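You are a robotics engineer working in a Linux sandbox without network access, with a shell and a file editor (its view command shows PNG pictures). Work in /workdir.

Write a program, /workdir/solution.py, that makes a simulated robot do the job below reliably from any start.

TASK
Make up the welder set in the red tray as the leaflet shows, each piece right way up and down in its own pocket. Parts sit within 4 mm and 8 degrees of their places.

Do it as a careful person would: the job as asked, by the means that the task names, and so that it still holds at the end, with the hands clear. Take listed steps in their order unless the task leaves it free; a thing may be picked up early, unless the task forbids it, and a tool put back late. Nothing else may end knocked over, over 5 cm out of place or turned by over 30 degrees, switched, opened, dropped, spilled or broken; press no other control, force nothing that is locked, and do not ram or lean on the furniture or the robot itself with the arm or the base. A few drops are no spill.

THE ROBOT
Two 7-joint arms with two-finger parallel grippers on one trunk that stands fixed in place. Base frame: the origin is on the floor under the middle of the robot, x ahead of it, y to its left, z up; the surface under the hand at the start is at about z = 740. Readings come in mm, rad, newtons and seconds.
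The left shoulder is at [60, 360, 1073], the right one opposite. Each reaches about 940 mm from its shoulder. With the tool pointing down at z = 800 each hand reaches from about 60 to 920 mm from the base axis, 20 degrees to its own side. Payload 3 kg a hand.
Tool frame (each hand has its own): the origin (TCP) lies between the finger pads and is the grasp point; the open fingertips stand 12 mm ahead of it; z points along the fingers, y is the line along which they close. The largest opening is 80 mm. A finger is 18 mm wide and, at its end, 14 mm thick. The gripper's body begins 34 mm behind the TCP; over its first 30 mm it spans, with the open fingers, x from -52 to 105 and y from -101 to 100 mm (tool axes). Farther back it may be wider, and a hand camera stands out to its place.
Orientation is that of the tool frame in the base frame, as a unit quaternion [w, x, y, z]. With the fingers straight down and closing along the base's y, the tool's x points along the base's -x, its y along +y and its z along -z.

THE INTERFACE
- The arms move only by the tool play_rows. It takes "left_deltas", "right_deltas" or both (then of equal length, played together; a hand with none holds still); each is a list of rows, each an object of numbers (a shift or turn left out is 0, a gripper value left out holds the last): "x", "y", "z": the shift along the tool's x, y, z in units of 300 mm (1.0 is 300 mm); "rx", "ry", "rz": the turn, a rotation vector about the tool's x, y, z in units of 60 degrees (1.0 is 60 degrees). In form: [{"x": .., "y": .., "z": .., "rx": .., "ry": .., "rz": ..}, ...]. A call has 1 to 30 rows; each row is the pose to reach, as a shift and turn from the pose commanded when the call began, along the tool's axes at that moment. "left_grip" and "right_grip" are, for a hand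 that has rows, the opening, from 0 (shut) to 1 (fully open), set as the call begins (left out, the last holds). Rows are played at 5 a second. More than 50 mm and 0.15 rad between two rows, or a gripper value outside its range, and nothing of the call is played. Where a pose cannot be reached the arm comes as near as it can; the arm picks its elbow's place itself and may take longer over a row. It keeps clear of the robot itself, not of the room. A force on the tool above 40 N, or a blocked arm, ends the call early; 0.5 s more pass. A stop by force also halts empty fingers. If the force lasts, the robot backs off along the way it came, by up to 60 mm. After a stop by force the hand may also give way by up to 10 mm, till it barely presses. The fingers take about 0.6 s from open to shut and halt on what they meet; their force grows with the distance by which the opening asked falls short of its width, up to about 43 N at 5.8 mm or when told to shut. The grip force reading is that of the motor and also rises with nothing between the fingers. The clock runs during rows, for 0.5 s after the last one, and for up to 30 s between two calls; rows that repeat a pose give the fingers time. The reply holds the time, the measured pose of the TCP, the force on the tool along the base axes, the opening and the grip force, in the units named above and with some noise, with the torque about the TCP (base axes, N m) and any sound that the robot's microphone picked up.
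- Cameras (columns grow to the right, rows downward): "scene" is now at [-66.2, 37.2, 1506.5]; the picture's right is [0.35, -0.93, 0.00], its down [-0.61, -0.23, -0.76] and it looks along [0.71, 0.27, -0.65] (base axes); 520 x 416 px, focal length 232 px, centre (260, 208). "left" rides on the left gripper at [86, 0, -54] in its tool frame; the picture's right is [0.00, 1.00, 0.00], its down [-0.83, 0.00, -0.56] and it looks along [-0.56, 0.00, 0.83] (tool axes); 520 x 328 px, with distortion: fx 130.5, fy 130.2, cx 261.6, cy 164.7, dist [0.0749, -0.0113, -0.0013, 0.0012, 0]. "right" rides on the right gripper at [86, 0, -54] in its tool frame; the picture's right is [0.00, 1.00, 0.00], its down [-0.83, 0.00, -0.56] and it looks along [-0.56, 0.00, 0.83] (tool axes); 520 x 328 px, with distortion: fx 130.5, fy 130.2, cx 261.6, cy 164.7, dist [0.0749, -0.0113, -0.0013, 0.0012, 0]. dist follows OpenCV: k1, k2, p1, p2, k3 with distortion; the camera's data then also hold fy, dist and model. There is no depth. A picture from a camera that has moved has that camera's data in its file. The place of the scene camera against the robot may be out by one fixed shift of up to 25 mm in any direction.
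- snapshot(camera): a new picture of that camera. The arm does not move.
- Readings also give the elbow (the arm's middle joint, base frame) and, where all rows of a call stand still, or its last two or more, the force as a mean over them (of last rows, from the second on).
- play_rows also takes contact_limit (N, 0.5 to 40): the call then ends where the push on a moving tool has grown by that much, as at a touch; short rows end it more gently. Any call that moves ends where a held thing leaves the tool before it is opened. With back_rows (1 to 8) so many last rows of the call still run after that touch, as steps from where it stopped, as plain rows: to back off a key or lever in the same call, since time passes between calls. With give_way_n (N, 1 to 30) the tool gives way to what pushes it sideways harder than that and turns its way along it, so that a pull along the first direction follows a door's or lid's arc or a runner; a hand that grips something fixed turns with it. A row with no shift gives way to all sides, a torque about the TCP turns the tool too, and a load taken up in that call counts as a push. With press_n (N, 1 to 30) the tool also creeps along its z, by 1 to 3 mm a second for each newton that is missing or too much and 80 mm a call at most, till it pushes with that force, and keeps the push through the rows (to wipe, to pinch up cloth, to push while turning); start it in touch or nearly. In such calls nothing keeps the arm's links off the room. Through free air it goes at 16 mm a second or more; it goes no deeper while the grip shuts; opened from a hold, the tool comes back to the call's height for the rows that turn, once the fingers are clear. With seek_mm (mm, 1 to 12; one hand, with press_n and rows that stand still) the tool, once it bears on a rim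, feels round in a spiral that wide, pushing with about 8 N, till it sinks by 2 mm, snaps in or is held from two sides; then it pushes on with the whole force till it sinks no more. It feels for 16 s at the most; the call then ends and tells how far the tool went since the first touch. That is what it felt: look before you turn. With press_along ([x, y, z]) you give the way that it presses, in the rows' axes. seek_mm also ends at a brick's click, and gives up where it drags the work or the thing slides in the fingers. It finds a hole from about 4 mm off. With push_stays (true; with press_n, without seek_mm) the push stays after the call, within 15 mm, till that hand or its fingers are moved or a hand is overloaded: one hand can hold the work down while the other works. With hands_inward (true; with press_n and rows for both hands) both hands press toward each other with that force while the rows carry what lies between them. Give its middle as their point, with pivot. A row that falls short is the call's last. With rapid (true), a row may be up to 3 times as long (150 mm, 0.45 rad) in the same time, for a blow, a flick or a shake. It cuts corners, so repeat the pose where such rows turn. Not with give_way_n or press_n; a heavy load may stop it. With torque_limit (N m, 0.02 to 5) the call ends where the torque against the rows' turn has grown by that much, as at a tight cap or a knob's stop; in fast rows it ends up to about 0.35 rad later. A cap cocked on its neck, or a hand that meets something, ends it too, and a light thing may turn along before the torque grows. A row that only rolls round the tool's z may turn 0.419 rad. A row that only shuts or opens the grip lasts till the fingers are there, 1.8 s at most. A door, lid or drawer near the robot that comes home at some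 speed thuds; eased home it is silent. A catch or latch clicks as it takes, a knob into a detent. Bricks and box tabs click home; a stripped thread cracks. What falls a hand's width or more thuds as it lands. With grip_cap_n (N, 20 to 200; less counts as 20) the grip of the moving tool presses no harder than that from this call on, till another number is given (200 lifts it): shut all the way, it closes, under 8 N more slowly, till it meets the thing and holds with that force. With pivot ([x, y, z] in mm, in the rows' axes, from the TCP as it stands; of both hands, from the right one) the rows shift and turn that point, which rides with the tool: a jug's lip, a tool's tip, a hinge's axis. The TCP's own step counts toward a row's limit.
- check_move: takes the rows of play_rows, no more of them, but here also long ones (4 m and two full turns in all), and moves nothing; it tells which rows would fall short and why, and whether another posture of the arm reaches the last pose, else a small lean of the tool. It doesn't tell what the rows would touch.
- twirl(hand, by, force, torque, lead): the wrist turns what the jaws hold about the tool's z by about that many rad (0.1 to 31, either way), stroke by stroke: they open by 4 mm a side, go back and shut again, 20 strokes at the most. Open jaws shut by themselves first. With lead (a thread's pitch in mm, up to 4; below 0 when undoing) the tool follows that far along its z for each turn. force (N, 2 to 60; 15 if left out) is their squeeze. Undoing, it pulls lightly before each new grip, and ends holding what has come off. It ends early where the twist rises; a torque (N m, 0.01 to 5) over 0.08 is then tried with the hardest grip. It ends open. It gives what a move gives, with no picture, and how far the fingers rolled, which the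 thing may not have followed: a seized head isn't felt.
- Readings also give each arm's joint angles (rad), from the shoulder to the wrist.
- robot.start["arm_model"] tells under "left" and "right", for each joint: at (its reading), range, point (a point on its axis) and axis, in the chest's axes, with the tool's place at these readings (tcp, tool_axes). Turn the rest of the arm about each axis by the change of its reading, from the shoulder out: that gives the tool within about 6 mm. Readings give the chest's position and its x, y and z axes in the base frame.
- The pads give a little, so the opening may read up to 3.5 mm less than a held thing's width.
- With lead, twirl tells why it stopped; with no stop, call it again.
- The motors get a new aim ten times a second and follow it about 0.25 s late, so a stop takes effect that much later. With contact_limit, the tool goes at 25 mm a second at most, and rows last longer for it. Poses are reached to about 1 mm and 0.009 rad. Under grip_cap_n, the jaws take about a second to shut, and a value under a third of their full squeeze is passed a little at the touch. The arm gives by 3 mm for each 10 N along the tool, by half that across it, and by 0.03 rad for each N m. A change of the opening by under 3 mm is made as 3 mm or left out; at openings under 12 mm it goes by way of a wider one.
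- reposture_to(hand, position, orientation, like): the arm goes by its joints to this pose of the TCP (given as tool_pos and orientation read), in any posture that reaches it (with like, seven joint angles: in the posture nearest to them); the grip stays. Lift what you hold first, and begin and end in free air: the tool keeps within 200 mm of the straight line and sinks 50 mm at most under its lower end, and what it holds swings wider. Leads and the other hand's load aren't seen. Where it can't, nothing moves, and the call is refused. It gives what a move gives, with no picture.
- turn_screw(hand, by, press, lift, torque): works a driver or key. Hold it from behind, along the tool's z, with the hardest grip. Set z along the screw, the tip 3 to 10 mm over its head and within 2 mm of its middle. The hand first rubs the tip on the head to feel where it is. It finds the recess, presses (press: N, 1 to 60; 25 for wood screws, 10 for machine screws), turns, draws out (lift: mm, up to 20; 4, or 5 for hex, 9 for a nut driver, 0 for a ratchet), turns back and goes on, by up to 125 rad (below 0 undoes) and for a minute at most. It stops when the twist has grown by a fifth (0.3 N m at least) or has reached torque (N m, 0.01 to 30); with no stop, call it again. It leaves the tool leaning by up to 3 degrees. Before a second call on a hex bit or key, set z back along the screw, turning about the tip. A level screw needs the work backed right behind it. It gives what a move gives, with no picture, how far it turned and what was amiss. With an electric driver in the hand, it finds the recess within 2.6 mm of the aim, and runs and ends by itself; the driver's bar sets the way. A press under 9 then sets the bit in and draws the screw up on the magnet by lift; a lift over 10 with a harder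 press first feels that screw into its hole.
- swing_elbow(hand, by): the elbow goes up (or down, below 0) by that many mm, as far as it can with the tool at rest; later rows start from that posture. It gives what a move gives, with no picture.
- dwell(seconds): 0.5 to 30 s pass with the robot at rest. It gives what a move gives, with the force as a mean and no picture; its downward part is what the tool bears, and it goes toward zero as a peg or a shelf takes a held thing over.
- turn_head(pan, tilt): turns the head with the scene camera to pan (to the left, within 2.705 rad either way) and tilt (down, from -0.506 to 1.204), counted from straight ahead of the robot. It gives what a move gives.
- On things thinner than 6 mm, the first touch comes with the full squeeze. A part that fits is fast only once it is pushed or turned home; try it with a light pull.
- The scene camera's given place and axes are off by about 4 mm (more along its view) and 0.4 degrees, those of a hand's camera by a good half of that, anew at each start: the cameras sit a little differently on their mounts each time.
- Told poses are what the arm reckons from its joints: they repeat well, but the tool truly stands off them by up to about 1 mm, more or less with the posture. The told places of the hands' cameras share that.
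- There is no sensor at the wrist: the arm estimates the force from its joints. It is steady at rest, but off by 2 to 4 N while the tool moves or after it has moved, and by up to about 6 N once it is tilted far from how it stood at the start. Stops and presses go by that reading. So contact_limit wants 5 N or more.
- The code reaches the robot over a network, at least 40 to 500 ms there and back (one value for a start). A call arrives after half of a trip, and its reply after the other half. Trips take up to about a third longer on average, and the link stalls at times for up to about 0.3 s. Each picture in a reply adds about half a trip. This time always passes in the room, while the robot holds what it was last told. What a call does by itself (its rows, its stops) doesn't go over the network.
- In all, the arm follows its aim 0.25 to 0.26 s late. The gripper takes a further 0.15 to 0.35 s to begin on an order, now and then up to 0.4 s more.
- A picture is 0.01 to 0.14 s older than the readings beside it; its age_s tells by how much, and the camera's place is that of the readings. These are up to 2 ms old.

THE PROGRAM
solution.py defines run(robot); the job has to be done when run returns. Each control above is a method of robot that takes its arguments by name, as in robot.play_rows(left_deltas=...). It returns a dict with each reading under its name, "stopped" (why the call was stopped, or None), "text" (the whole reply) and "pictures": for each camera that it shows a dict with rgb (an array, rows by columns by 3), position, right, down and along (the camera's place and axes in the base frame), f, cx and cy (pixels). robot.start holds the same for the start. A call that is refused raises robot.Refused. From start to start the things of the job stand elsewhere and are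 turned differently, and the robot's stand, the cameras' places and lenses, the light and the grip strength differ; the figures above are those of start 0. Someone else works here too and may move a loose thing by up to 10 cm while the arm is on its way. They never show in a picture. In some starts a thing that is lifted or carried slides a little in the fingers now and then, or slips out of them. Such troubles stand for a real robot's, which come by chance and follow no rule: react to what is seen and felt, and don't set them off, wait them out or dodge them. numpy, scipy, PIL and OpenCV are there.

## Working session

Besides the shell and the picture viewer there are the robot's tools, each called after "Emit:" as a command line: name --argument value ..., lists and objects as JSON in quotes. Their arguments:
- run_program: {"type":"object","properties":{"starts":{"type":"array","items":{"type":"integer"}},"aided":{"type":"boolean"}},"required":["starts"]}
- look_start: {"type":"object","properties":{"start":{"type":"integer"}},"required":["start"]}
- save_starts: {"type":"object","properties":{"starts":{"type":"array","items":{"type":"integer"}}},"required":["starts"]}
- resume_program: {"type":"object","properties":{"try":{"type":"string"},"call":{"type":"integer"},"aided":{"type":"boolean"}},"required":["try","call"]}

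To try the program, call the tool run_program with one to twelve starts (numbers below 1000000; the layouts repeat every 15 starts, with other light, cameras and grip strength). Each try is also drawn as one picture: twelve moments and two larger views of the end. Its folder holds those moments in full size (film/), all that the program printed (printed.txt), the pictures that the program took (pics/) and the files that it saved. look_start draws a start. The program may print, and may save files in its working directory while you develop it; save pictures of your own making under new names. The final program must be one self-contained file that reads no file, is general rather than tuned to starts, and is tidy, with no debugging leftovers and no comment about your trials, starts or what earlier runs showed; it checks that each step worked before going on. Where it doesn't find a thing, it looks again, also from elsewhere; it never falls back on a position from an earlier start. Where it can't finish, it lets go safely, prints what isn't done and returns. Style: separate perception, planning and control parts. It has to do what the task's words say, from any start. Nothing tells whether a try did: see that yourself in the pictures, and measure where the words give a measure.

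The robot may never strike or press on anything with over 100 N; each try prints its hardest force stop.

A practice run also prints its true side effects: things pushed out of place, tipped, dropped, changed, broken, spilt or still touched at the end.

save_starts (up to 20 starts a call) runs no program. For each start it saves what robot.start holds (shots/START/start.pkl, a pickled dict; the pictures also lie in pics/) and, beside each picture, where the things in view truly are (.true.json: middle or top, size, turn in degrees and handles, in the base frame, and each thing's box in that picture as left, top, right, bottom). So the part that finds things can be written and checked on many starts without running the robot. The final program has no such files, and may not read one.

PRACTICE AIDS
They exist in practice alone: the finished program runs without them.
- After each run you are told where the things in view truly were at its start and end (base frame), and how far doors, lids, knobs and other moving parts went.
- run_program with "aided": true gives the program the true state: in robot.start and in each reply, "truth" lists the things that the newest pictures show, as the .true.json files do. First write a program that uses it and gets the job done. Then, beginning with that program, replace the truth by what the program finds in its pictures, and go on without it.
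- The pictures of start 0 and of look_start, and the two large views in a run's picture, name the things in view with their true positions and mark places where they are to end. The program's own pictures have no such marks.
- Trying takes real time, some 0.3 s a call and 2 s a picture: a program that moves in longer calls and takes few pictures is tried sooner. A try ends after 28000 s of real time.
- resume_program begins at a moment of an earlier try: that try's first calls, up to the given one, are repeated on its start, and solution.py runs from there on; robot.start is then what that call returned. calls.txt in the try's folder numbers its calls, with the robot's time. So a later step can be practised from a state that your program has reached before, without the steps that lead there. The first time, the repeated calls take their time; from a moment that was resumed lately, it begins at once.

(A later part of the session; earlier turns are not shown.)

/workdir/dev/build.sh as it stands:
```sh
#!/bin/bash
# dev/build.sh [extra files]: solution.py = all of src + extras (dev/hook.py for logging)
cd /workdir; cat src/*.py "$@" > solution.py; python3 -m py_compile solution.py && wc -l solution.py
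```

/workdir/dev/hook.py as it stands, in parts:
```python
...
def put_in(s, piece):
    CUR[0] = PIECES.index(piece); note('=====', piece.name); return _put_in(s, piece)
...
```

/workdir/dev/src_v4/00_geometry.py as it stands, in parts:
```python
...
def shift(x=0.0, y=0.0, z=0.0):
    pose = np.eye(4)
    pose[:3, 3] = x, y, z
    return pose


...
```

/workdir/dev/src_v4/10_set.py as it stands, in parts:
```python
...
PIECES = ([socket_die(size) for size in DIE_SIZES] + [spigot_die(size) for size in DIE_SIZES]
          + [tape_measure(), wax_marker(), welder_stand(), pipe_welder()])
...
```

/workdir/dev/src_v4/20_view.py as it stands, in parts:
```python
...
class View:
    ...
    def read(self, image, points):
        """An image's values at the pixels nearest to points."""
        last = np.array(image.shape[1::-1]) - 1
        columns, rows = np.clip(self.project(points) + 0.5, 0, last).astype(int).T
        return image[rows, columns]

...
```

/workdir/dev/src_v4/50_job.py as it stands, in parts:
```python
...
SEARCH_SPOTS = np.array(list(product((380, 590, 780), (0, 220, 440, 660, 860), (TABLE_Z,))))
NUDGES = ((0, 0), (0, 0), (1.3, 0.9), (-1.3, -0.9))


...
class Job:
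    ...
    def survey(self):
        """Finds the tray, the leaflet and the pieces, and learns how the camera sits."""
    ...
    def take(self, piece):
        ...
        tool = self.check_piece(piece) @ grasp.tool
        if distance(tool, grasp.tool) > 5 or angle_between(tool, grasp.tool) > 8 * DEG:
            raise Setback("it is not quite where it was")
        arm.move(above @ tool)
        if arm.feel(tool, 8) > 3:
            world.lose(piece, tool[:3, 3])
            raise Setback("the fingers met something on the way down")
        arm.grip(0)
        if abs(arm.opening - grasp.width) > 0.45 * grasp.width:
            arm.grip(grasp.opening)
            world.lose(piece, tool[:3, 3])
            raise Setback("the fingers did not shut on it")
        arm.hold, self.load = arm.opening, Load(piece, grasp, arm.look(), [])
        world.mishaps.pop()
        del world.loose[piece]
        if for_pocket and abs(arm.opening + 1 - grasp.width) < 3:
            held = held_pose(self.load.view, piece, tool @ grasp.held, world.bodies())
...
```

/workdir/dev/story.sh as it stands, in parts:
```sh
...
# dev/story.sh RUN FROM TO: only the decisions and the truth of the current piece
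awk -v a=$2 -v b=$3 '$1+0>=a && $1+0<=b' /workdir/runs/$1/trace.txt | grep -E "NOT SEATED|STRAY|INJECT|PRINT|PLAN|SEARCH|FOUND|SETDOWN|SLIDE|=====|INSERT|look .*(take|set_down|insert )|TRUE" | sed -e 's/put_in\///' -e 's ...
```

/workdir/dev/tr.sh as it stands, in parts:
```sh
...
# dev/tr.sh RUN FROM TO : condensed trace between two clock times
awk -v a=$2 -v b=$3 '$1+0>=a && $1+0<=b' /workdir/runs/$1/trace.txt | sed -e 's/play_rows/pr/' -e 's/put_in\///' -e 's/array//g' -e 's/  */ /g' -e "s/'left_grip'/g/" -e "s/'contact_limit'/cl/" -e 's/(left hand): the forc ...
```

View /workdir/v/m1.png

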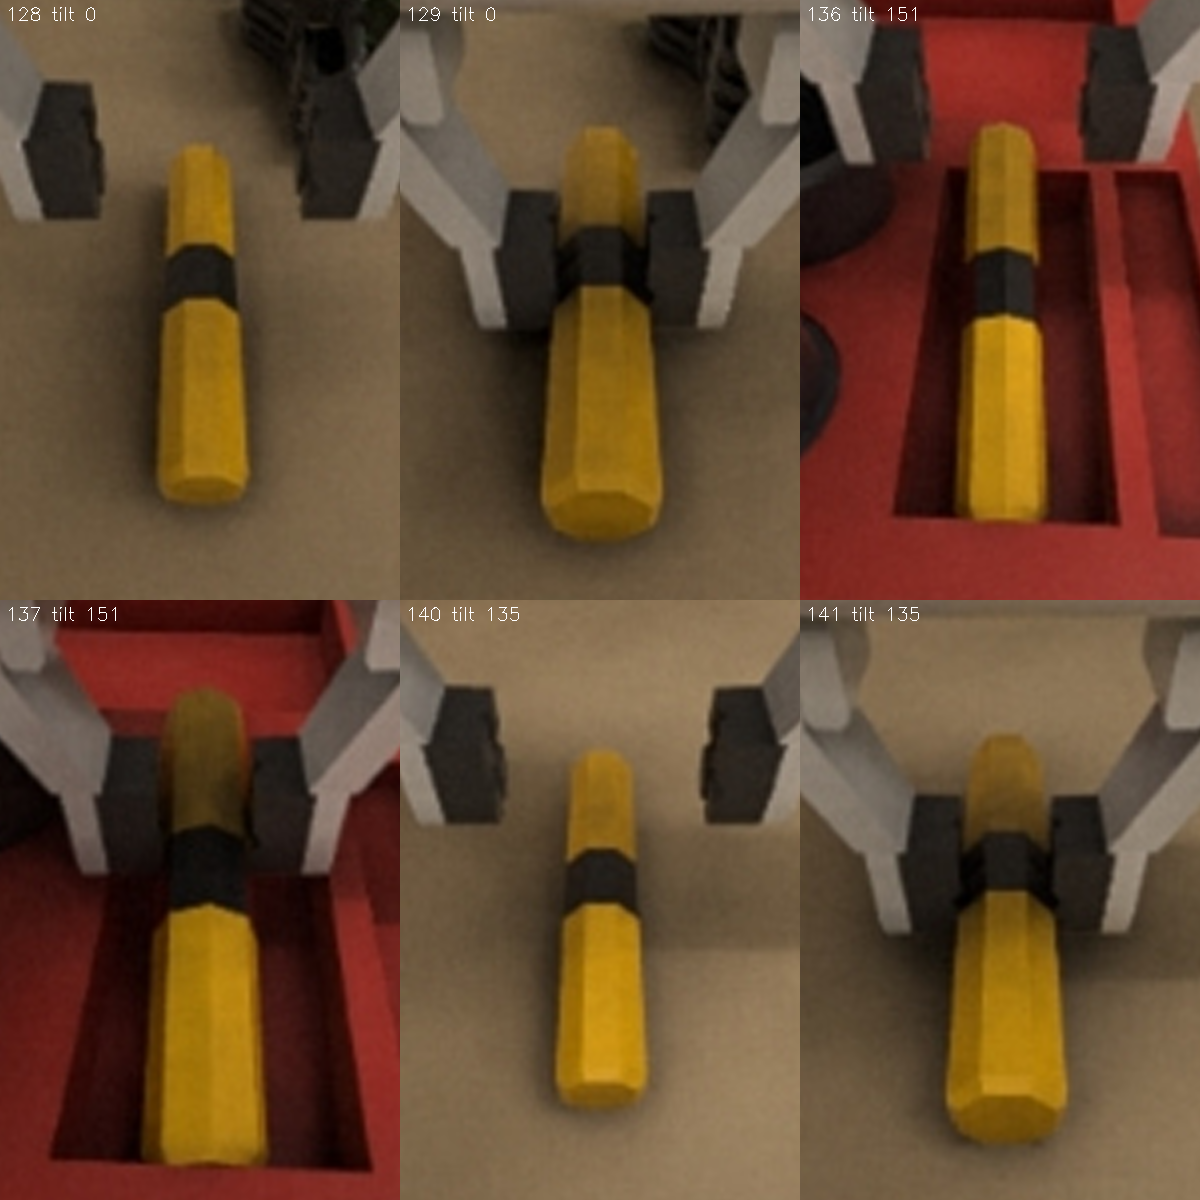

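```bash
cd /workdir; for d in runs/030_start* runs/031_start*; do echo -n "$(basename $d): "; awk '/=====/{p=$3" "$4} /look .*insert\/check_load/{c[p]++} /PRINT/{n[p]++} END{for(k in c) if (k ~ /marker|stand|welder/) printf "%s %d/%d; ", k, c[k], n[k]; print ""}' $d/trace.txt; done; grep -h PRINT runs/030_start*/trace.txt | sed 's/^ *[0-9.]* PRINT //' | sed 's/^[^:]*: //' | sort | uniq -c
```

```text
030_start75: wax marker 3/1; welder stand 2/0; pipe welder 2/1; 
030_start76: wax marker 2/0; welder stand 2/0; pipe welder 2/1; 
030_start77: wax marker 2/0; welder stand 2/0; pipe welder 2/1; 
030_start78: wax marker 2/0; welder stand 2/0; pipe welder 2/1; 
030_start79: wax marker 2/0; welder stand 2/0; pipe welder 2/1; 
030_start80: wax marker 2/0; welder stand 2/0; pipe welder 2/1; 
030_start81: wax marker 2/0; welder stand 4/1; pipe welder 5/2; 
030_start82: wax marker 2/0; welder stand 2/0; pipe welder 2/2; 
030_start83: wax marker 2/0; welder stand 2/0; pipe welder 2/1; 
030_start84: wax marker 2/0; welder stand 2/0; pipe welder 2/1; 
030_start85: wax marker 2/0; welder stand 2/0; pipe welder 2/1; 
030_start86: wax marker 2/0; welder stand 2/0; pipe welder 2/1; 
031_start15: wax marker 2/0; welder stand 25/11; pipe welder 2/1; 
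031_start18: wax marker 2/1; welder stand 4/2; pipe welder 2/2; 
031_start28: wax marker 2/1; welder stand 2/3; pipe welder 2/1; 
031_start87: wax marker 2/0; welder stand 2/2; pipe welder 2/1; 
031_start89: wax marker 2/1; welder stand 2/1; pipe welder 2/2; 
031_start91: wax marker 2/0; welder stand 3/4; pipe welder 2/1; 
     12 The welder set is made up.
      4 it has slid in the fingers.
      3 it slipped out of the fingers.
      2 something has been moved.
      1 the fingers did not shut on it.
      1 the fingers met something on the way down.
```

```bash
cd /workdir; cat dev/only.py; cat dev/ed.py; python3 - <<'E'
import re
p='src/50_job.py'; s=open(p).read()
s=s.replace("NUDGES = ((0, 0), (0, 0), (1.3, 0.9), (-1.3, -0.9))\n",
"# Shifts along the tool's x and y for one try after another at a pocket.\nNUDGES = ((0, 0), (0, 0), (1.3, 1.1), (-1.3, -1.1), (0, 2.2), (0, -2.2))\n")
s=s.replace("if abs(arm.opening - grasp.width) > 0.45 * grasp.width:","if not 0.3 < arm.opening / grasp.width < 1.45:")
open(p,'w').write(s)
E
diff -r src dev/src_v4
```

```text
# ---- development only: the welder alone, with a picture after each step of its entry
def do(s):
    s.survey(); s.put_in(PIECES[-1])
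Job.do = do
_ease = Arm.ease_to
def ease_to(a, pose):
    r = _ease(a, pose); a.look()
    if JOB[0].load:
        T = TRUTH['moulded set tray']; W = TRUTH[truename(JOB[0].load.piece)]
        note('EASED', r, 'aim-miss', (a.pose[:3, 3] - pose[:3, 3]), 'piece in tray', apply(inverse(JOB[0].world.tray), W['centre']), 'tilt', W['tilt'], 'tray', T['centre'])
    return r
Arm.ease_to = ease_to
_whole = run
def run(robot):
    _whole(robot)
    raise SystemError('development build')
_seek = Arm.seek
def seek(a):
    _seek(a); a.look()
    T = TRUTH['moulded set tray']; W = TRUTH[truename(JOB[0].load.piece)]
    note('SOUGHT', 'piece in tray', apply(inverse(JOB[0].world.tray), W['centre']), 'tilt', W['tilt'], 'tray', T['centre'], a.reply['text'][-300:].replace('\n', ' '))
Arm.seek = seek
def sub(f,a,b):
    f='/workdir/'+f; s=open(f).read(); assert s.count(a)==1,(f,s.count(a),a); open(f,'w').write(s.replace(a,b))
def between(f,a,b,new):
    """replace from the start of a up to (not including) b; b=None: to the end"""
    f='/workdir/'+f; s=open(f).read(); assert s.count(a)==1,(f,a); i=s.index(a); j=len(s) if b is None else s.index(b,i+1); open(f,'w').write(s[:i]+new+s[j:])
diff -r src/50_job.py dev/src_v4/50_job.py
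14,15c14
< # Shifts along the tool's x and y for one try after another at a pocket.
< NUDGES = ((0, 0), (0, 0), (1.3, 1.1), (-1.3, -1.1), (0, 2.2), (0, -2.2))
---
> NUDGES = ((0, 0), (0, 0), (1.3, 0.9), (-1.3, -0.9))
189c188
<         if not 0.3 < arm.opening / grasp.width < 1.45:
---
>         if abs(arm.opening - grasp.width) > 0.45 * grasp.width:
```

```bash
cd /workdir; cat > dev/bias.py <<'E'


# ---- development only: marker and stand alone, their place in the fingers misjudged by 2 mm
def do(s):
    s.survey()
    for p in PIECES[-3:-1]: s.put_in(p)
Job.do = do
_held = held_pose
SIGN = [1]
def held_pose(view, piece, pose, covers):
    r = _held(view, piece, pose, covers); SIGN[0] *= -1
    return None if r is None else shift(y=2.0 * SIGN[0]) @ r
_whole = run
def run(robot):
    SIGN[0] = 1 if int(robot.start['left_tool_pos'][0] * 10) % 2 else -1
    _whole(robot)
    raise SystemError('development build')
E
dev/build.sh dev/hook.py dev/bias.py
```

```text
2174 solution.py
```

Emit:
run_program --starts '[15,76,78,81]' --aided true

```text
start 15: the program crashed; ended at 211 s after 103 calls; force stops 0; side effects: none; picture: runs/032_start15/film.png
truly, at the start (base frame, mm): moulded set tray middle [610.0, 371.0, 752.0], turned -89.0 degrees; twenty millimetre socket die middle [726.0, -5.0, 754.0], turned 95.0 degrees; twenty millimetre spigot die middle [435.0, 377.0, 755.0], turned -40.0 degrees; twenty-five millimetre socket die middle [528.0, 54.0, 755.0], turned -78.0 degrees; twenty-five millimetre spigot die middle [817.0, 91.0, 756.0], turned 130.0 degrees; thirty-two millimetre socket die middle [666.0, 155.0, 756.0], turned -28.0 degrees; thirty-two millimetre spigot die middle [433.0, 227.0, 757.0], turned -45.0 degrees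; forty millimetre socket die middle [447.0, 108.0, 758.0], turned -118.0 degrees; forty millimetre spigot die middle [499.0, -17.0, 759.0], turned 162.0 degrees; tested pipe welder middle [743.0, 669.0, 768.0], turned -1.0 degrees; welder stand middle [456.0, 745.0, 759.0], turned -58.0 degrees; wax marker middle [785.0, 796.0, 748.0], turned -86.0 degrees; round tape measure middle [350.0, 475.0, 751.0], turned -47.0 degrees; ceramic spacer middle [552.0, -95.0, 752.0], turned -90.0 degrees; ceramic spacer middle [500.0, -95.0, 752.0], turned -90.0 degrees; short spacer middle [605.0, -80.0, 747.0], turned -90.0 degrees
truly, at the end (base frame, mm): moulded set tray middle [611.0, 371.0, 752.0], turned -89.0 degrees; twenty millimetre socket die middle [726.0, -5.0, 754.0], turned 95.0 degrees; twenty millimetre spigot die middle [435.0, 377.0, 755.0], turned -40.0 degrees; twenty-five millimetre socket die middle [528.0, 54.0, 755.0], turned -78.0 degrees; twenty-five millimetre spigot die middle [817.0, 91.0, 756.0], turned 130.0 degrees; thirty-two millimetre socket die middle [666.0, 155.0, 756.0], turned -28.0 degrees; thirty-two millimetre spigot die middle [433.0, 227.0, 757.0], turned -45.0 degrees; forty millimetre socket die middle [447.0, 108.0, 758.0], turned -118.0 degrees; forty millimetre spigot die middle [499.0, -17.0, 759.0], turned 162.0 degrees; tested pipe welder middle [743.0, 669.0, 768.0], turned -1.0 degrees; welder stand middle [551.0, 258.0, 769.0], turned -89.0 degrees; wax marker middle [552.0, 220.0, 765.0], turned -89.0 degrees; round tape measure middle [350.0, 475.0, 751.0], turned -47.0 degrees; leaflet middle [859.0, 373.0, 873.0], turned -88.0 degrees; short spacer middle [605.0, -80.0, 747.0], turned -90.0 degrees; ceramic spacer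 middle [552.0, -95.0, 752.0], turned -90.0 degrees
211 Not done: 20 mm socket die, 25 mm socket die, 32 mm socket die, 40 mm socket die, 20 mm spigot die, 25 mm spigot die, 32 mm spigot die, 40 mm spigot die, tape measure, pipe welder.
Traceback (most recent call last):
  File "solution.py", line 2174, in run
    raise SystemError('development build')
SystemError: development build

start 76: the program crashed; ended at 213 s after 116 calls; force stops 0; side effects: none; picture: runs/032_start76/film.png
truly, at the start (base frame, mm): moulded set tray middle [627.0, 384.0, 752.0], turned -88.0 degrees; twenty millimetre socket die middle [385.0, 115.0, 754.0], turned -64.0 degrees; twenty millimetre spigot die middle [682.0, 157.0, 755.0], turned 177.0 degrees; twenty-five millimetre socket die middle [414.0, 505.0, 755.0], turned -95.0 degrees; twenty-five millimetre spigot die middle [753.0, 109.0, 756.0], turned -71.0 degrees; thirty-two millimetre socket die middle [425.0, 326.0, 756.0], turned -114.0 degrees; thirty-two millimetre spigot die middle [594.0, 94.0, 757.0], turned 169.0 degrees; forty millimetre socket die middle [380.0, 241.0, 758.0], turned -68.0 degrees; forty millimetre spigot die middle [879.0, 110.0, 759.0], turned -114.0 degrees; tested pipe welder middle [615.0, 663.0, 768.0], turned 1.0 degrees; welder stand middle [627.0, 820.0, 759.0], turned -165.0 degrees; wax marker middle [454.0, 884.0, 748.0], turned 71.0 degrees; round tape measure middle [315.0, 543.0, 751.0], turned -56.0 degrees; ceramic spacer middle [500.0, -45.0, 752.0], turned -90.0 degrees; ceramic spacer middle [552.0, -45.0, 752.0], turned -90.0 degrees; short spacer middle [605.0, -30.0, 747.0], turned -90.0 degrees
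truly, at the end (base frame, mm): moulded set tray middle [627.0, 384.0, 752.0], turned -88.0 degrees; twenty millimetre socket die middle [385.0, 115.0, 754.0], turned -64.0 degrees; twenty millimetre spigot die middle [682.0, 157.0, 755.0], turned 177.0 degrees; twenty-five millimetre socket die middle [414.0, 505.0, 755.0], turned -95.0 degrees; twenty-five millimetre spigot die middle [753.0, 109.0, 756.0], turned -71.0 degrees; thirty-two millimetre socket die middle [425.0, 326.0, 756.0], turned -114.0 degrees; thirty-two millimetre spigot die middle [594.0, 94.0, 757.0], turned 169.0 degrees; forty millimetre socket die middle [380.0, 241.0, 758.0], turned -68.0 degrees; forty millimetre spigot die middle [879.0, 110.0, 759.0], turned -114.0 degrees; tested pipe welder middle [615.0, 663.0, 768.0], turned 1.0 degrees; welder stand middle [567.0, 270.0, 769.0], turned -88.0 degrees; wax marker middle [570.0, 233.0, 766.0], turned 92.0 degrees; round tape measure middle [315.0, 543.0, 751.0], turned -56.0 degrees; leaflet middle [878.0, 426.0, 873.0], turned -89.0 degrees; short spacer middle [605.0, -30.0, 747.0], turned -90.0 degrees; ceramic spacer middle [552.0, -45.0, 752.0], turned -90.0 degrees
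158 welder stand: it has slid in the fingers.
170 welder stand: it has slid in the fingers.
212 Not done: 20 mm socket die, 25 mm socket die, 32 mm socket die, 40 mm socket die, 20 mm spigot die, 25 mm spigot die, 32 mm spigot die, 40 mm spigot die, tape measure, pipe welder.
Traceback (most recent call last):
  File "solution.py", line 2174, in run
    raise SystemError('development build')
SystemError: development build

start 78: the program crashed; ended at 240 s after 119 calls; force stops 1, the hardest at 40 N; side effects: none; picture: runs/032_start78/film.png
truly, at the start (base frame, mm): moulded set tray middle [616.0, 384.0, 752.0], turned -84.0 degrees; twenty millimetre socket die middle [624.0, 127.0, 754.0], turned 46.0 degrees; twenty millimetre spigot die middle [770.0, 7.0, 755.0], turned 81.0 degrees; twenty-five millimetre socket die middle [435.0, 144.0, 755.0], turned 53.0 degrees; twenty-five millimetre spigot die middle [687.0, 117.0, 756.0], turned -83.0 degrees; thirty-two millimetre socket die middle [679.0, 41.0, 756.0], turned -166.0 degrees; thirty-two millimetre spigot die middle [347.0, 116.0, 757.0], turned 76.0 degrees; forty millimetre socket die middle [517.0, 94.0, 758.0], turned -157.0 degrees; forty millimetre spigot die middle [541.0, -17.0, 759.0], turned 48.0 degrees; tested pipe welder middle [620.0, 630.0, 768.0], turned 0.0 degrees; welder stand middle [570.0, 756.0, 759.0], turned -18.0 degrees; wax marker middle [657.0, 858.0, 748.0], turned -76.0 degrees; round tape measure middle [403.0, 485.0, 751.0], turned 62.0 degrees; short spacer middle [657.0, -80.0, 747.0], turned -90.0 degrees; cartridge heater middle [675.0, -144.0, 776.0], turned -90.0 degrees; short spacer middle [605.0, -80.0, 747.0], turned -90.0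 degrees
truly, at the end (base frame, mm): moulded set tray middle [614.0, 383.0, 752.0], turned -85.0 degrees; twenty millimetre socket die middle [624.0, 127.0, 754.0], turned 46.0 degrees; twenty millimetre spigot die middle [770.0, 7.0, 755.0], turned 81.0 degrees; twenty-five millimetre socket die middle [435.0, 144.0, 755.0], turned 53.0 degrees; twenty-five millimetre spigot die middle [687.0, 117.0, 756.0], turned -83.0 degrees; thirty-two millimetre socket die middle [679.0, 41.0, 756.0], turned -166.0 degrees; thirty-two millimetre spigot die middle [347.0, 116.0, 757.0], turned 76.0 degrees; forty millimetre socket die middle [517.0, 94.0, 758.0], turned -157.0 degrees; forty millimetre spigot die middle [541.0, -17.0, 759.0], turned 48.0 degrees; tested pipe welder middle [620.0, 630.0, 768.0], turned 0.0 degrees; welder stand middle [561.0, 266.0, 769.0], turned -85.0 degrees; wax marker middle [566.0, 230.0, 766.0], turned -85.0 degrees; round tape measure middle [403.0, 485.0, 751.0], turned 62.0 degrees; leaflet middle [877.0, 377.0, 873.0], turned -91.0 degrees; short spacer middle [605.0, -80.0, 747.0], turned -90.0 degrees; ceramic spacer middle [552.0, -95.0, 752.0], turned -90.0 degrees
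180 welder stand: it has slid in the fingers.
240 Not done: 20 mm socket die, 25 mm socket die, 32 mm socket die, 40 mm socket die, 20 mm spigot die, 25 mm spigot die, 32 mm spigot die, 40 mm spigot die, tape measure, pipe welder.
Traceback (most recent call last):
  File "solution.py", line 2174, in run
    raise SystemError('development build')
SystemError: development build

start 81: the program crashed; ended at 288 s after 160 calls; force stops 1, the hardest at 40 N; side effects: none; picture: runs/032_start81/film.png
truly, at the start (base frame, mm): moulded set tray middle [485.0, 375.0, 752.0], turned 161.0 degrees; twenty millimetre socket die middle [401.0, 129.0, 754.0], turned 33.0 degrees; twenty millimetre spigot die middle [659.0, -18.0, 755.0], turned 123.0 degrees; twenty-five millimetre socket die middle [369.0, 45.0, 755.0], turned 45.0 degrees; twenty-five millimetre spigot die middle [769.0, 96.0, 756.0], turned 147.0 degrees; thirty-two millimetre socket die middle [756.0, -35.0, 756.0], turned -26.0 degrees; thirty-two millimetre spigot die middle [515.0, 146.0, 757.0], turned -49.0 degrees; forty millimetre socket die middle [531.0, 69.0, 758.0], turned -151.0 degrees; forty millimetre spigot die middle [701.0, 97.0, 759.0], turned -171.0 degrees; tested pipe welder middle [548.0, 665.0, 768.0], turned 1.0 degrees; welder stand middle [811.0, 759.0, 759.0], turned -152.0 degrees; wax marker middle [696.0, 791.0, 748.0], turned 0.0 degrees; round tape measure middle [566.0, 796.0, 751.0], turned 96.0 degrees; ceramic spacer middle [500.0, -95.0, 752.0], turned -90.0 degrees; ceramic spacer middle [552.0, -95.0, 752.0], turned -90.0 degrees; short spacer middle [605.0, -80.0, 747.0], turned -90.0 degrees
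truly, at the end (base frame, mm): moulded set tray middle [486.0, 375.0, 752.0], turned 161.0 degrees; twenty millimetre socket die middle [401.0, 129.0, 754.0], turned 33.0 degrees; twenty millimetre spigot die middle [659.0, -18.0, 755.0], turned 123.0 degrees; twenty-five millimetre socket die middle [369.0, 45.0, 755.0], turned 45.0 degrees; twenty-five millimetre spigot die middle [769.0, 96.0, 756.0], turned 147.0 degrees; thirty-two millimetre socket die middle [756.0, -35.0, 756.0], turned -26.0 degrees; thirty-two millimetre spigot die middle [515.0, 146.0, 757.0], turned -49.0 degrees; forty millimetre socket die middle [531.0, 69.0, 758.0], turned -151.0 degrees; forty millimetre spigot die middle [701.0, 97.0, 759.0], turned -171.0 degrees; tested pipe welder middle [548.0, 665.0, 768.0], turned 1.0 degrees; welder stand middle [401.0, 470.0, 769.0], turned 161.0 degrees; wax marker middle [366.0, 483.0, 765.0], turned -19.0 degrees; round tape measure middle [566.0, 796.0, 751.0], turned 96.0 degrees; mounting flange middle [515.0, -655.0, 747.0], turned -90.0 degrees; heat shield middle [510.0, -225.0, 747.0], turned -90.0 degrees
222 welder stand: it has slid in the fingers.
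288 Not done: 20 mm socket die, 25 mm socket die, 32 mm socket die, 40 mm socket die, 20 mm spigot die, 25 mm spigot die, 32 mm spigot die, 40 mm spigot die, tape measure, pipe welder.
Traceback (most recent call last):
  File "solution.py", line 2174, in run
    raise SystemError('development build')
SystemError: development build
```

```bash
cd /workdir; for s in 76 78; do echo "== $s"; awk '/===== wax/{f=1} /===== welder/{f=0} f' runs/032_start$s/trace.txt | sed -e 's/play_rows/pr/' -e 's/put_in\///' -e 's/array//g' -e 's/  */ /g' -e "s/'left_grip'/g/" -e "s/'contact_limit'/cl/" -e 's/(left hand): the force on the tool changed by as much as was asked/TOUCH/' -e 's/ M \[[^]]*\]//' -e 's/ J \[[^]]*\]//' | awk '/INSERT/{f=1} f' | cut -c1-170; done
```

```text
== 76
 84.6 INSERT drop 3.0 cost 2.2
 84.6 pr 4 {} [452.4 883.9 812.7] [-19.2 0. 0. ] F [2.5, -0.8, -1.0] o 15.2 
 86.8 pr 16 {} [511.1 558.4 813. ] [-8.9 0.1 0. ] F [1.6, -0.1, 0.3] o 15.2 
 90.6 pr 16 {} [570. 232.6 813.2] [ 1.6 -0.3 -0.1] F [0.3, -0.1, -1.0] o 15.2 
 94.6 look 12 insert/check_load ([570.0, 232.0, 803.0], 92.0, 0, 'in tool', ([ 0. , -0.5, 10.2]))
 94.6 fit follow_tray [] 0.83 416 [ 0.2 -0.1 0. ] [-0. 0. -0.]
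 94.6 pr 5 {cl: 8} [569.8 232.9 791.2] [1.9 0. 0. ] F [1.6, -0.1, 0.5] o 15.2 
 96.5 look 13 insert/check_load ([570.0, 232.0, 781.0], 92.0, 0, 'in tool', ([-0.2, -0.9, 10.2]))
 96.5 fit follow_tray [] 0.84 347 [-0. -0.1 -0. ] [-0. -0. 0.]
 96.5 pr 3 {} [569.7 232.6 789.9] [ 1.9 -0. 5.4] F [1.4, -0.5, -0.2] o 15.2 
 98.1 pr 4 {cl: 6} [569.7 232.7 782.6] [ 2.1 -0. 5. ] F [2.9, 0.7, 2.4] o 15.2 
 99.5 pr 2 {cl: 6} [572.2 233. 782. ] [ 2.1 -0. 5.3] F [0.4, 0.0, 1.3] o 15.2 stopped in row 2 TOUCH; the commanded pose now lies on the row's line, as far along as the t
 100.9 dwell 0 {'seconds': 0.5} [572.2 233. 782. ] [ 1.9 -0. 5.3] F [0.4, -0.2, 1.3] o 15.2 
 102.0 pr 2 {cl: 6} [570.4 232.4 778.8] [ 2.1 -0.1 0.1] F [2.3, -0.9, 0.3] o 15.2 
 103.0 look 14 insert/release/check_load ([571.0, 231.0, 769.0], 92.0, 1, 'in tool', ([-0.6, -1.4, 9.8]))
 103.0 fit follow_tray [] 0.84 292 [ 0.2 -0.2 -0. ] [ 0. -0. -0.1]
 103.0 pr 2 {cl: 6} [570.6 232.6 778.4] [ 2.1 -0.1 0.1] F [0.2, 0.1, 0.5] o 15.2 stopped in row 2 TOUCH; the commanded pose now lies on the row's line, as far along as th
 104.4 dwell 0 {'seconds': 0.5} [570.6 232.6 778.4] [ 2.1 -0.1 0.1] F [-0.1, -0.3, 0.5] o 15.2 
 105.5 pr 2 {cl: 6} [571.3 232.9 778.3] [ 2.1 -0.1 0.1] F [0.2, 0.1, 1.0] o 15.2 stopped in row 2 TOUCH; the commanded pose now lies on the row's line, as far along as th
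 106.7 dwell 0 {'seconds': 0.5} [571.3 232.9 778.3] [ 2.1 -0.1 0.1] F [0.6, -0.1, 0.5] o 15.2 
 107.8 pr 1 {g: 0.315} [571.3 232.9 778.4] [ 2.1 -0.1 0.1] F [0.6, -0.2, 0.6] o 25.4 
 109.0 pr 3 {} [570.6 232.6 807.3] [ 2.1 -0.1 0.1] F [1.0, -2.2, -0.6] o 25.4 
 110.2 pr 2 {} [570.7 232.7 823.8] [ 2.1 -0.1 0.1] F [1.7, -0.4, -1.5] o 25.4 
 111.5 pr 11 {g: 1.0} [568.6 233.8 849.5] [50.9 -0.1 0. ] F [1.7, -0.1, 0.2] o 80.0 
 114.3 look 15 insert/release/look_around ([572.0, 233.0, 766.0], 92.0, 13, 'in tool', ([-1.6, -3. , 83.5]))
 114.3 pr 25 {g: 1.0} [568.6 233.7 849.8] [-63.9 0.2 0.3] F [1.0, -0.5, 0.6] o 80.0 
 120.3 look 16 insert/release/look_around ([572.0, 233.0, 766.0], 92.0, 13, 'in tool', ([-2.5, 2.4, 83.8]))
 120.3 pr 25 {g: 1.0} [568.6 234.2 850. ] [-178.7 -0.3 0.1] F [0.6, -0.2, 0.7] o 80.0 
 126.4 look 17 insert/release/look_around ([572.0, 233.0, 766.0], 92.0, 13, 'in tool', ([ 3.2, 1.8, 84. ]))
 126.4 fit follow_tray [] 0.88 1333 [-0.1 0.3 -0. ] [0. 0. 0.1]
 126.4 fit is_seated ['wax marker'] 0.77 138 [ 0.3 -0.6 1.1] [ 0.6 0. -0.1]
 126.4 fit is_seated ['wax marker'] 0.55 206 [ 0.3 0.4 -3.3] [5.6 0.1 0.1]
 126.4 fit is_seated ['wax marker'] 0.60 170 [-0.7 -0.4 -0.7] [1.4 0.9 0.1]
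 126.4 fit is_seated ['wax marker'] 0.56 173 [ 1.6 -0.6 -0.8] [ 0.9 -1.1 -0. ]
 126.4 SEATED wax marker 3
== 78
 93.7 INSERT drop 2.8 cost 2.0
 93.7 pr 5 {} [658.9 858.4 829.7] [13.3 0. 0. ] F [0.9, -0.8, -2.7] o 15.6 
 96.4 pr 16 {} [614. 544.6 830.1] [ 9.2 -0.2 0.1] F [-0.3, -0.3, -0.5] o 15.6 
 100.3 pr 16 {} [570.5 231.3 829.5] [ 5.8 0.1 -0. ] F [-0.3, 0.2, -1.0] o 15.6 
 104.2 look 12 insert/check_load ([570.0, 232.0, 820.0], -84.0, 1, 'in tool', ([0.4, 0.7, 9.5]))
 104.2 fit follow_tray [] 0.85 496 [ 0.1 -0.2 0. ] [ 0. -0. 0.]
 104.2 pr 8 {cl: 8} [571.1 230.6 790.1] [ 5.8 0.1 -0. ] F [0.5, -1.0, 0.4] o 15.6 
 107.1 look 13 insert/check_load ([570.0, 232.0, 780.0], -84.0, 1, 'in tool', ([ 1. , 1.5, 10.1]))
 107.1 fit follow_tray [] 0.80 362 [-0. -0.4 -0. ] [ 0. -0. -0.]
 107.1 pr 3 {} [569. 230.7 789.4] [5.7 0.1 5.6] F [0.0, -0.2, 0.5] o 15.6 
 108.8 pr 4 {cl: 6} [569.4 230.7 782.3] [5.9 0. 5.4] F [-0.1, -0.7, 3.1] o 15.6 
 110.4 pr 2 {cl: 6} [572.5 230.9 782. ] [5.7 0. 5.4] F [-1.4, -1.0, 0.3] o 15.6 stopped in row 2 TOUCH; the commanded pose now lies on the row's line, as far along as the
 111.8 dwell 0 {'seconds': 0.5} [572.5 230.8 782. ] [5.7 0. 5.4] F [-1.4, -0.5, 0.3] o 15.6 
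 113.0 pr 2 {cl: 6} [571.5 231. 778.3] [ 5.8 -0.2 -0.2] F [0.4, -1.1, 0.2] o 15.6 
 114.1 look 14 insert/release/check_load ([570.0, 232.0, 769.0], -84.0, 0, 'in tool', ([1.4, 1.2, 9.3]))
 114.1 fit follow_tray [] 0.81 289 [ 0.1 0.2 -0. ] [ 0. -0. 0.1]
 114.1 pr 2 {cl: 6} [571.5 230.3 777.5] [ 5.8 -0.1 -0.1] F [0.8, -0.9, -0.1] o 15.6 stopped in row 2 TOUCH; the commanded pose now lies on the row's line, as far along as
 115.8 dwell 0 {'seconds': 0.5} [571.3 230.6 777.8] [ 5.8 -0.2 -0.1] F [1.6, -2.8, 0.1] o 15.6 
 117.1 pr 2 {cl: 6} [571.3 230.2 777.6] [5.3 0.2 0.1] F [1.2, -0.3, 0.3] o 15.6 stopped in row 2 TOUCH; the commanded pose now lies on the row's line, as far along as the
 118.6 dwell 0 {'seconds': 0.5} [571.2 230.5 777.8] [ 5.5 0.2 -0. ] F [2.1, -2.8, -0.1] o 15.6 
 119.8 pr 1 {g: 0.32} [571.1 230.6 777.7] [ 5.5 0.2 -0. ] F [1.2, -0.3, -0.3] o 25.5 
 121.1 pr 3 {} [571.3 230.7 806.6] [ 5.5 0.2 -0. ] F [0.0, -0.8, -2.1] o 25.5 
 122.4 pr 2 {} [571.1 231. 823.7] [ 5.5 0.2 -0. ] F [1.5, -1.2, -2.4] o 25.5 
 123.9 pr 11 {g: 1.0} [569.3 229.7 849.8] [50.6 -0.1 0. ] F [0.1, -2.2, -1.8] o 79.4 
 126.8 look 15 insert/release/look_around ([570.0, 230.0, 766.0], -84.0, 15, 'in tool', ([-0.7, -0.2, 83.8]))
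 126.8 pr 25 {g: 1.0} [569.7 229.8 850.2] [-64.1 -0.1 0.1] F [0.5, -1.8, -0.3] o 79.4 
 133.2 look 16 insert/release/look_around ([570.0, 230.0, 766.0], -84.0, 15, 'in tool', ([-0.1, 0.4, 84.2]))
 133.2 pr 25 {g: 1.0} [569.4 229.4 850.6] [-179.1 0.1 -0.1] F [-0.2, 0.4, -1.2] o 79.4 
 139.5 look 17 insert/release/look_around ([570.0, 230.0, 766.0], -84.0, 15, 'in tool', ([ 0.8, -0.8, 84.6]))
 139.5 fit follow_tray [] 0.88 1391 [0.2 0.3 0. ] [-0. -0. 0.]
 139.5 fit is_seated ['wax marker'] 0.90 123 [0.3 0.6 1.1] [-2.7 -0.3 0. ]
 139.5 fit is_seated ['wax marker'] 0.46 229 [ 0.3 -1. -1. ] [-1.2 -0.2 0.2]
 139.5 fit is_seated ['wax marker'] 0.57 175 [-0.9 -0.1 -0.6] [-4. 0.3 -0.7]
 139.5 fit is_seated ['wax marker'] 0.63 171 [ 1.8 -0.2 -0.4] [-3.7 -1.2 1.2]
 139.5 SEATED wax marker 3
```

```bash
cd /workdir; for d in runs/030_start* runs/031_start* runs/032_start*; do echo -n "$(basename $d): "; awk '/===== wax/{f=1} /===== welder/{f=0} f' $d/trace.txt | awk '/look .*insert\/release\/check_load/{g=1; l=$0} g&&/left_grip/{print l; print; exit}' | sed -e 's/.*check_load//' -e 's/.*left_grip[^}]*}//' -e 's/ M \[.*//' -e 's/array//' | tr '\n' ' ' | sed 's/  */ /g'; awk '/===== wax/{f=1} /===== welder/{f=0} f' $d/trace.txt | grep 'release/look_around' | tail -1 | sed -e 's/.*look_around//' -e "s/'in tool.*//"; done
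```

```text
030_start75:  ([551.0, 221.0, 767.0], -89.0, 2, 'in tool', ([-26.6, 0.8, 22.8])) [518.8 219.7 778.5] [ 0.8 0.1 -17.4] F [0.2, -1.0, 1.5]  ([551.0, 220.0, 765.0], -89.0, 0, 
030_start76:  ([572.0, 234.0, 768.0], 92.0, 0, 'in tool', ([-0.9, -1.2, 10.9])) [572.3 235.3 776.1] [2.2 0. 0.3] F [1.3, -0.3, 0.5]  ([572.0, 234.0, 765.0], 92.0, 0, 
030_start77:  ([325.0, 526.0, 768.0], 13.0, 0, 'in tool', ([17.2, -0.1, 10. ])) [328.9 509. 776.3] [-76.9 -0.1 -0.1] F [-0.5, -1.8, 0.4]  ([324.0, 526.0, 765.0], 13.0, 0, 
030_start78:  ([570.0, 230.0, 769.0], -84.0, 1, 'in tool', ([1.1, 0.9, 9.7])) [571.2 229. 776.9] [ 6.1 0.3 -0. ] F [-0.2, -0.8, 0.6]  ([570.0, 230.0, 765.0], -84.0, 0, 
030_start79:  ([517.0, 222.0, 768.0], 80.0, 0, 'in tool', ([-30.4, -0.2, 10.8])) [487.9 227.5 775.9] [-9.8 -0.1 0.2] F [0.3, 0.0, -0.8]  ([518.0, 222.0, 765.0], 80.0, 0, 
030_start80:  ([575.0, 206.0, 769.0], 97.0, 0, 'in tool', ([-0.1, 0.3, 9.9])) [575. 206.6 776.2] [6.7 0. 0.1] F [-1.6, 1.4, 5.3]  ([575.0, 206.0, 765.0], 97.0, 0, 
030_start81:  ([362.0, 481.0, 768.0], -19.0, 0, 'in tool', ([-0.4, 0.3, 10.4])) [362.2 481.4 776.5] [-108.6 0. -0.6] F [0.3, -0.4, -0.9]  ([362.0, 481.0, 765.0], -19.0, 0, 
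030_start82:  ([382.0, 445.0, 768.0], -170.0, 0, 'in tool', ([ 0.4, -0.5, 9.5])) [382.4 444.3 776.6] [-79.3 0. 0.2] F [-0.7, 0.5, 0.8]  ([382.0, 444.0, 765.0], -169.0, 0, 
030_start83:  ([602.0, 272.0, 766.0], -87.0, 0, 'in tool', ([-0.1, -0.6, 12.2])) [601.9 272.4 778.1] [ 3.6 -0.2 0.1] F [0.7, -0.9, -0.1]  ([602.0, 272.0, 765.0], -87.0, 0, 
030_start84:  ([535.0, 266.0, 769.0], 88.0, 2, 'in tool', ([-1. , 0.5, 11.2])) [535.9 265.1 777.2] [-1.8 -0.3 2.4] F [-1.7, 0.1, -0.4]  ([534.0, 266.0, 765.0], 88.0, 0, 
030_start85:  ([557.0, 203.0, 768.0], -93.0, 0, 'in tool', ([ 0.5, 0.2, 10.8])) [557.7 202.7 776.2] [-2.6 -0.5 0.2] F [1.1, -0.2, 1.3]  ([557.0, 202.0, 765.0], -93.0, 0, 
030_start86:  ([556.0, 201.0, 769.0], 86.0, 0, 'in tool', ([1. , 0.3, 9.9])) [556.8 200.5 776.2] [-3.6 0. -0.1] F [-0.8, -1.5, 0.5]  ([556.0, 201.0, 765.0], 86.0, 0, 
031_start15:  ([551.0, 221.0, 768.0], -90.0, 1, 'in tool', ([-26.3, 0.7, 20.2])) [520.6 220.7 778.3] [ 0.2 -0. -14.9] F [-0.5, 1.1, -0.6]  ([551.0, 221.0, 765.0], -90.0, 0, 
031_start18:  ([570.0, 230.0, 767.0], -85.0, 0, 'in tool', ([-15.6, 0.8, 10.8])) [555.6 228.8 776.3] [ 5.2 -0.3 0.1] F [0.8, 1.5, 0.3]  ([570.0, 230.0, 765.0], -85.0, 0, 
031_start28:  ([506.0, 227.0, 768.0], 94.0, 0, 'in tool', ([ 1.1, 0. , 10.4])) [508.2 227.1 776.7] [4.5 0.1 0.2] F [-0.5, 1.3, 0.3]  ([506.0, 227.0, 765.0], 94.0, 0, 
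031_start87:  ([551.0, 221.0, 767.0], -93.0, 0, 'in tool', ([-0.5, -0.3, 10.8])) [551.5 221.6 775.8] [-3.4 0.2 0.2] F [-1.2, -0.1, -1.3]  ([551.0, 221.0, 765.0], -93.0, 0, 
031_start89:  ([513.0, 242.0, 768.0], -91.0, 135, 'in tool', ([ 0.3, 0.8, 10.1])) [515. 241.2 776.9] [-0.8 0.2 -0.3] F [-0.2, -0.1, -0.1]  ([514.0, 242.0, 765.0], -91.0, 135, 
031_start91:  ([571.0, 233.0, 769.0], 92.0, 0, 'in tool', ([ 1.7, 0.7, 10.2])) [572.7 232.3 776.6] [1.8 0.2 0.3] F [1.4, -0.2, 0.8]  ([571.0, 233.0, 765.0], 92.0, 0, 
032_start15:  ([551.0, 219.0, 768.0], -89.0, 0, 'in tool', ([-27.7, -0.1, 20. ])) [519.2 219.1 778.3] [ 1. 0.1 -15.1] F [-0.5, 1.3, -0.9]  ([551.0, 220.0, 765.0], -89.0, 0, 
032_start76:  ([571.0, 231.0, 769.0], 92.0, 1, 'in tool', ([-0.6, -1.4, 9.8])) [571.3 232.9 778.4] [ 2.1 -0.1 0.1] F [0.6, -0.2, 0.6]  ([572.0, 233.0, 766.0], 92.0, 13, 
032_start78:  ([570.0, 232.0, 769.0], -84.0, 0, 'in tool', ([1.4, 1.2, 9.3])) [571.1 230.6 777.7] [ 5.5 0.2 -0. ] F [1.2, -0.3, -0.3]  ([570.0, 230.0, 766.0], -84.0, 15, 
032_start81:  ([366.0, 483.0, 768.0], -19.0, 0, 'in tool', ([-0.5, -0.1, 10.2])) [366. 483.5 776.4] [-109.2 -0.1 -0.1] F [0.5, -1.1, 0.1]  ([366.0, 483.0, 765.0], -19.0, 0, 
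```

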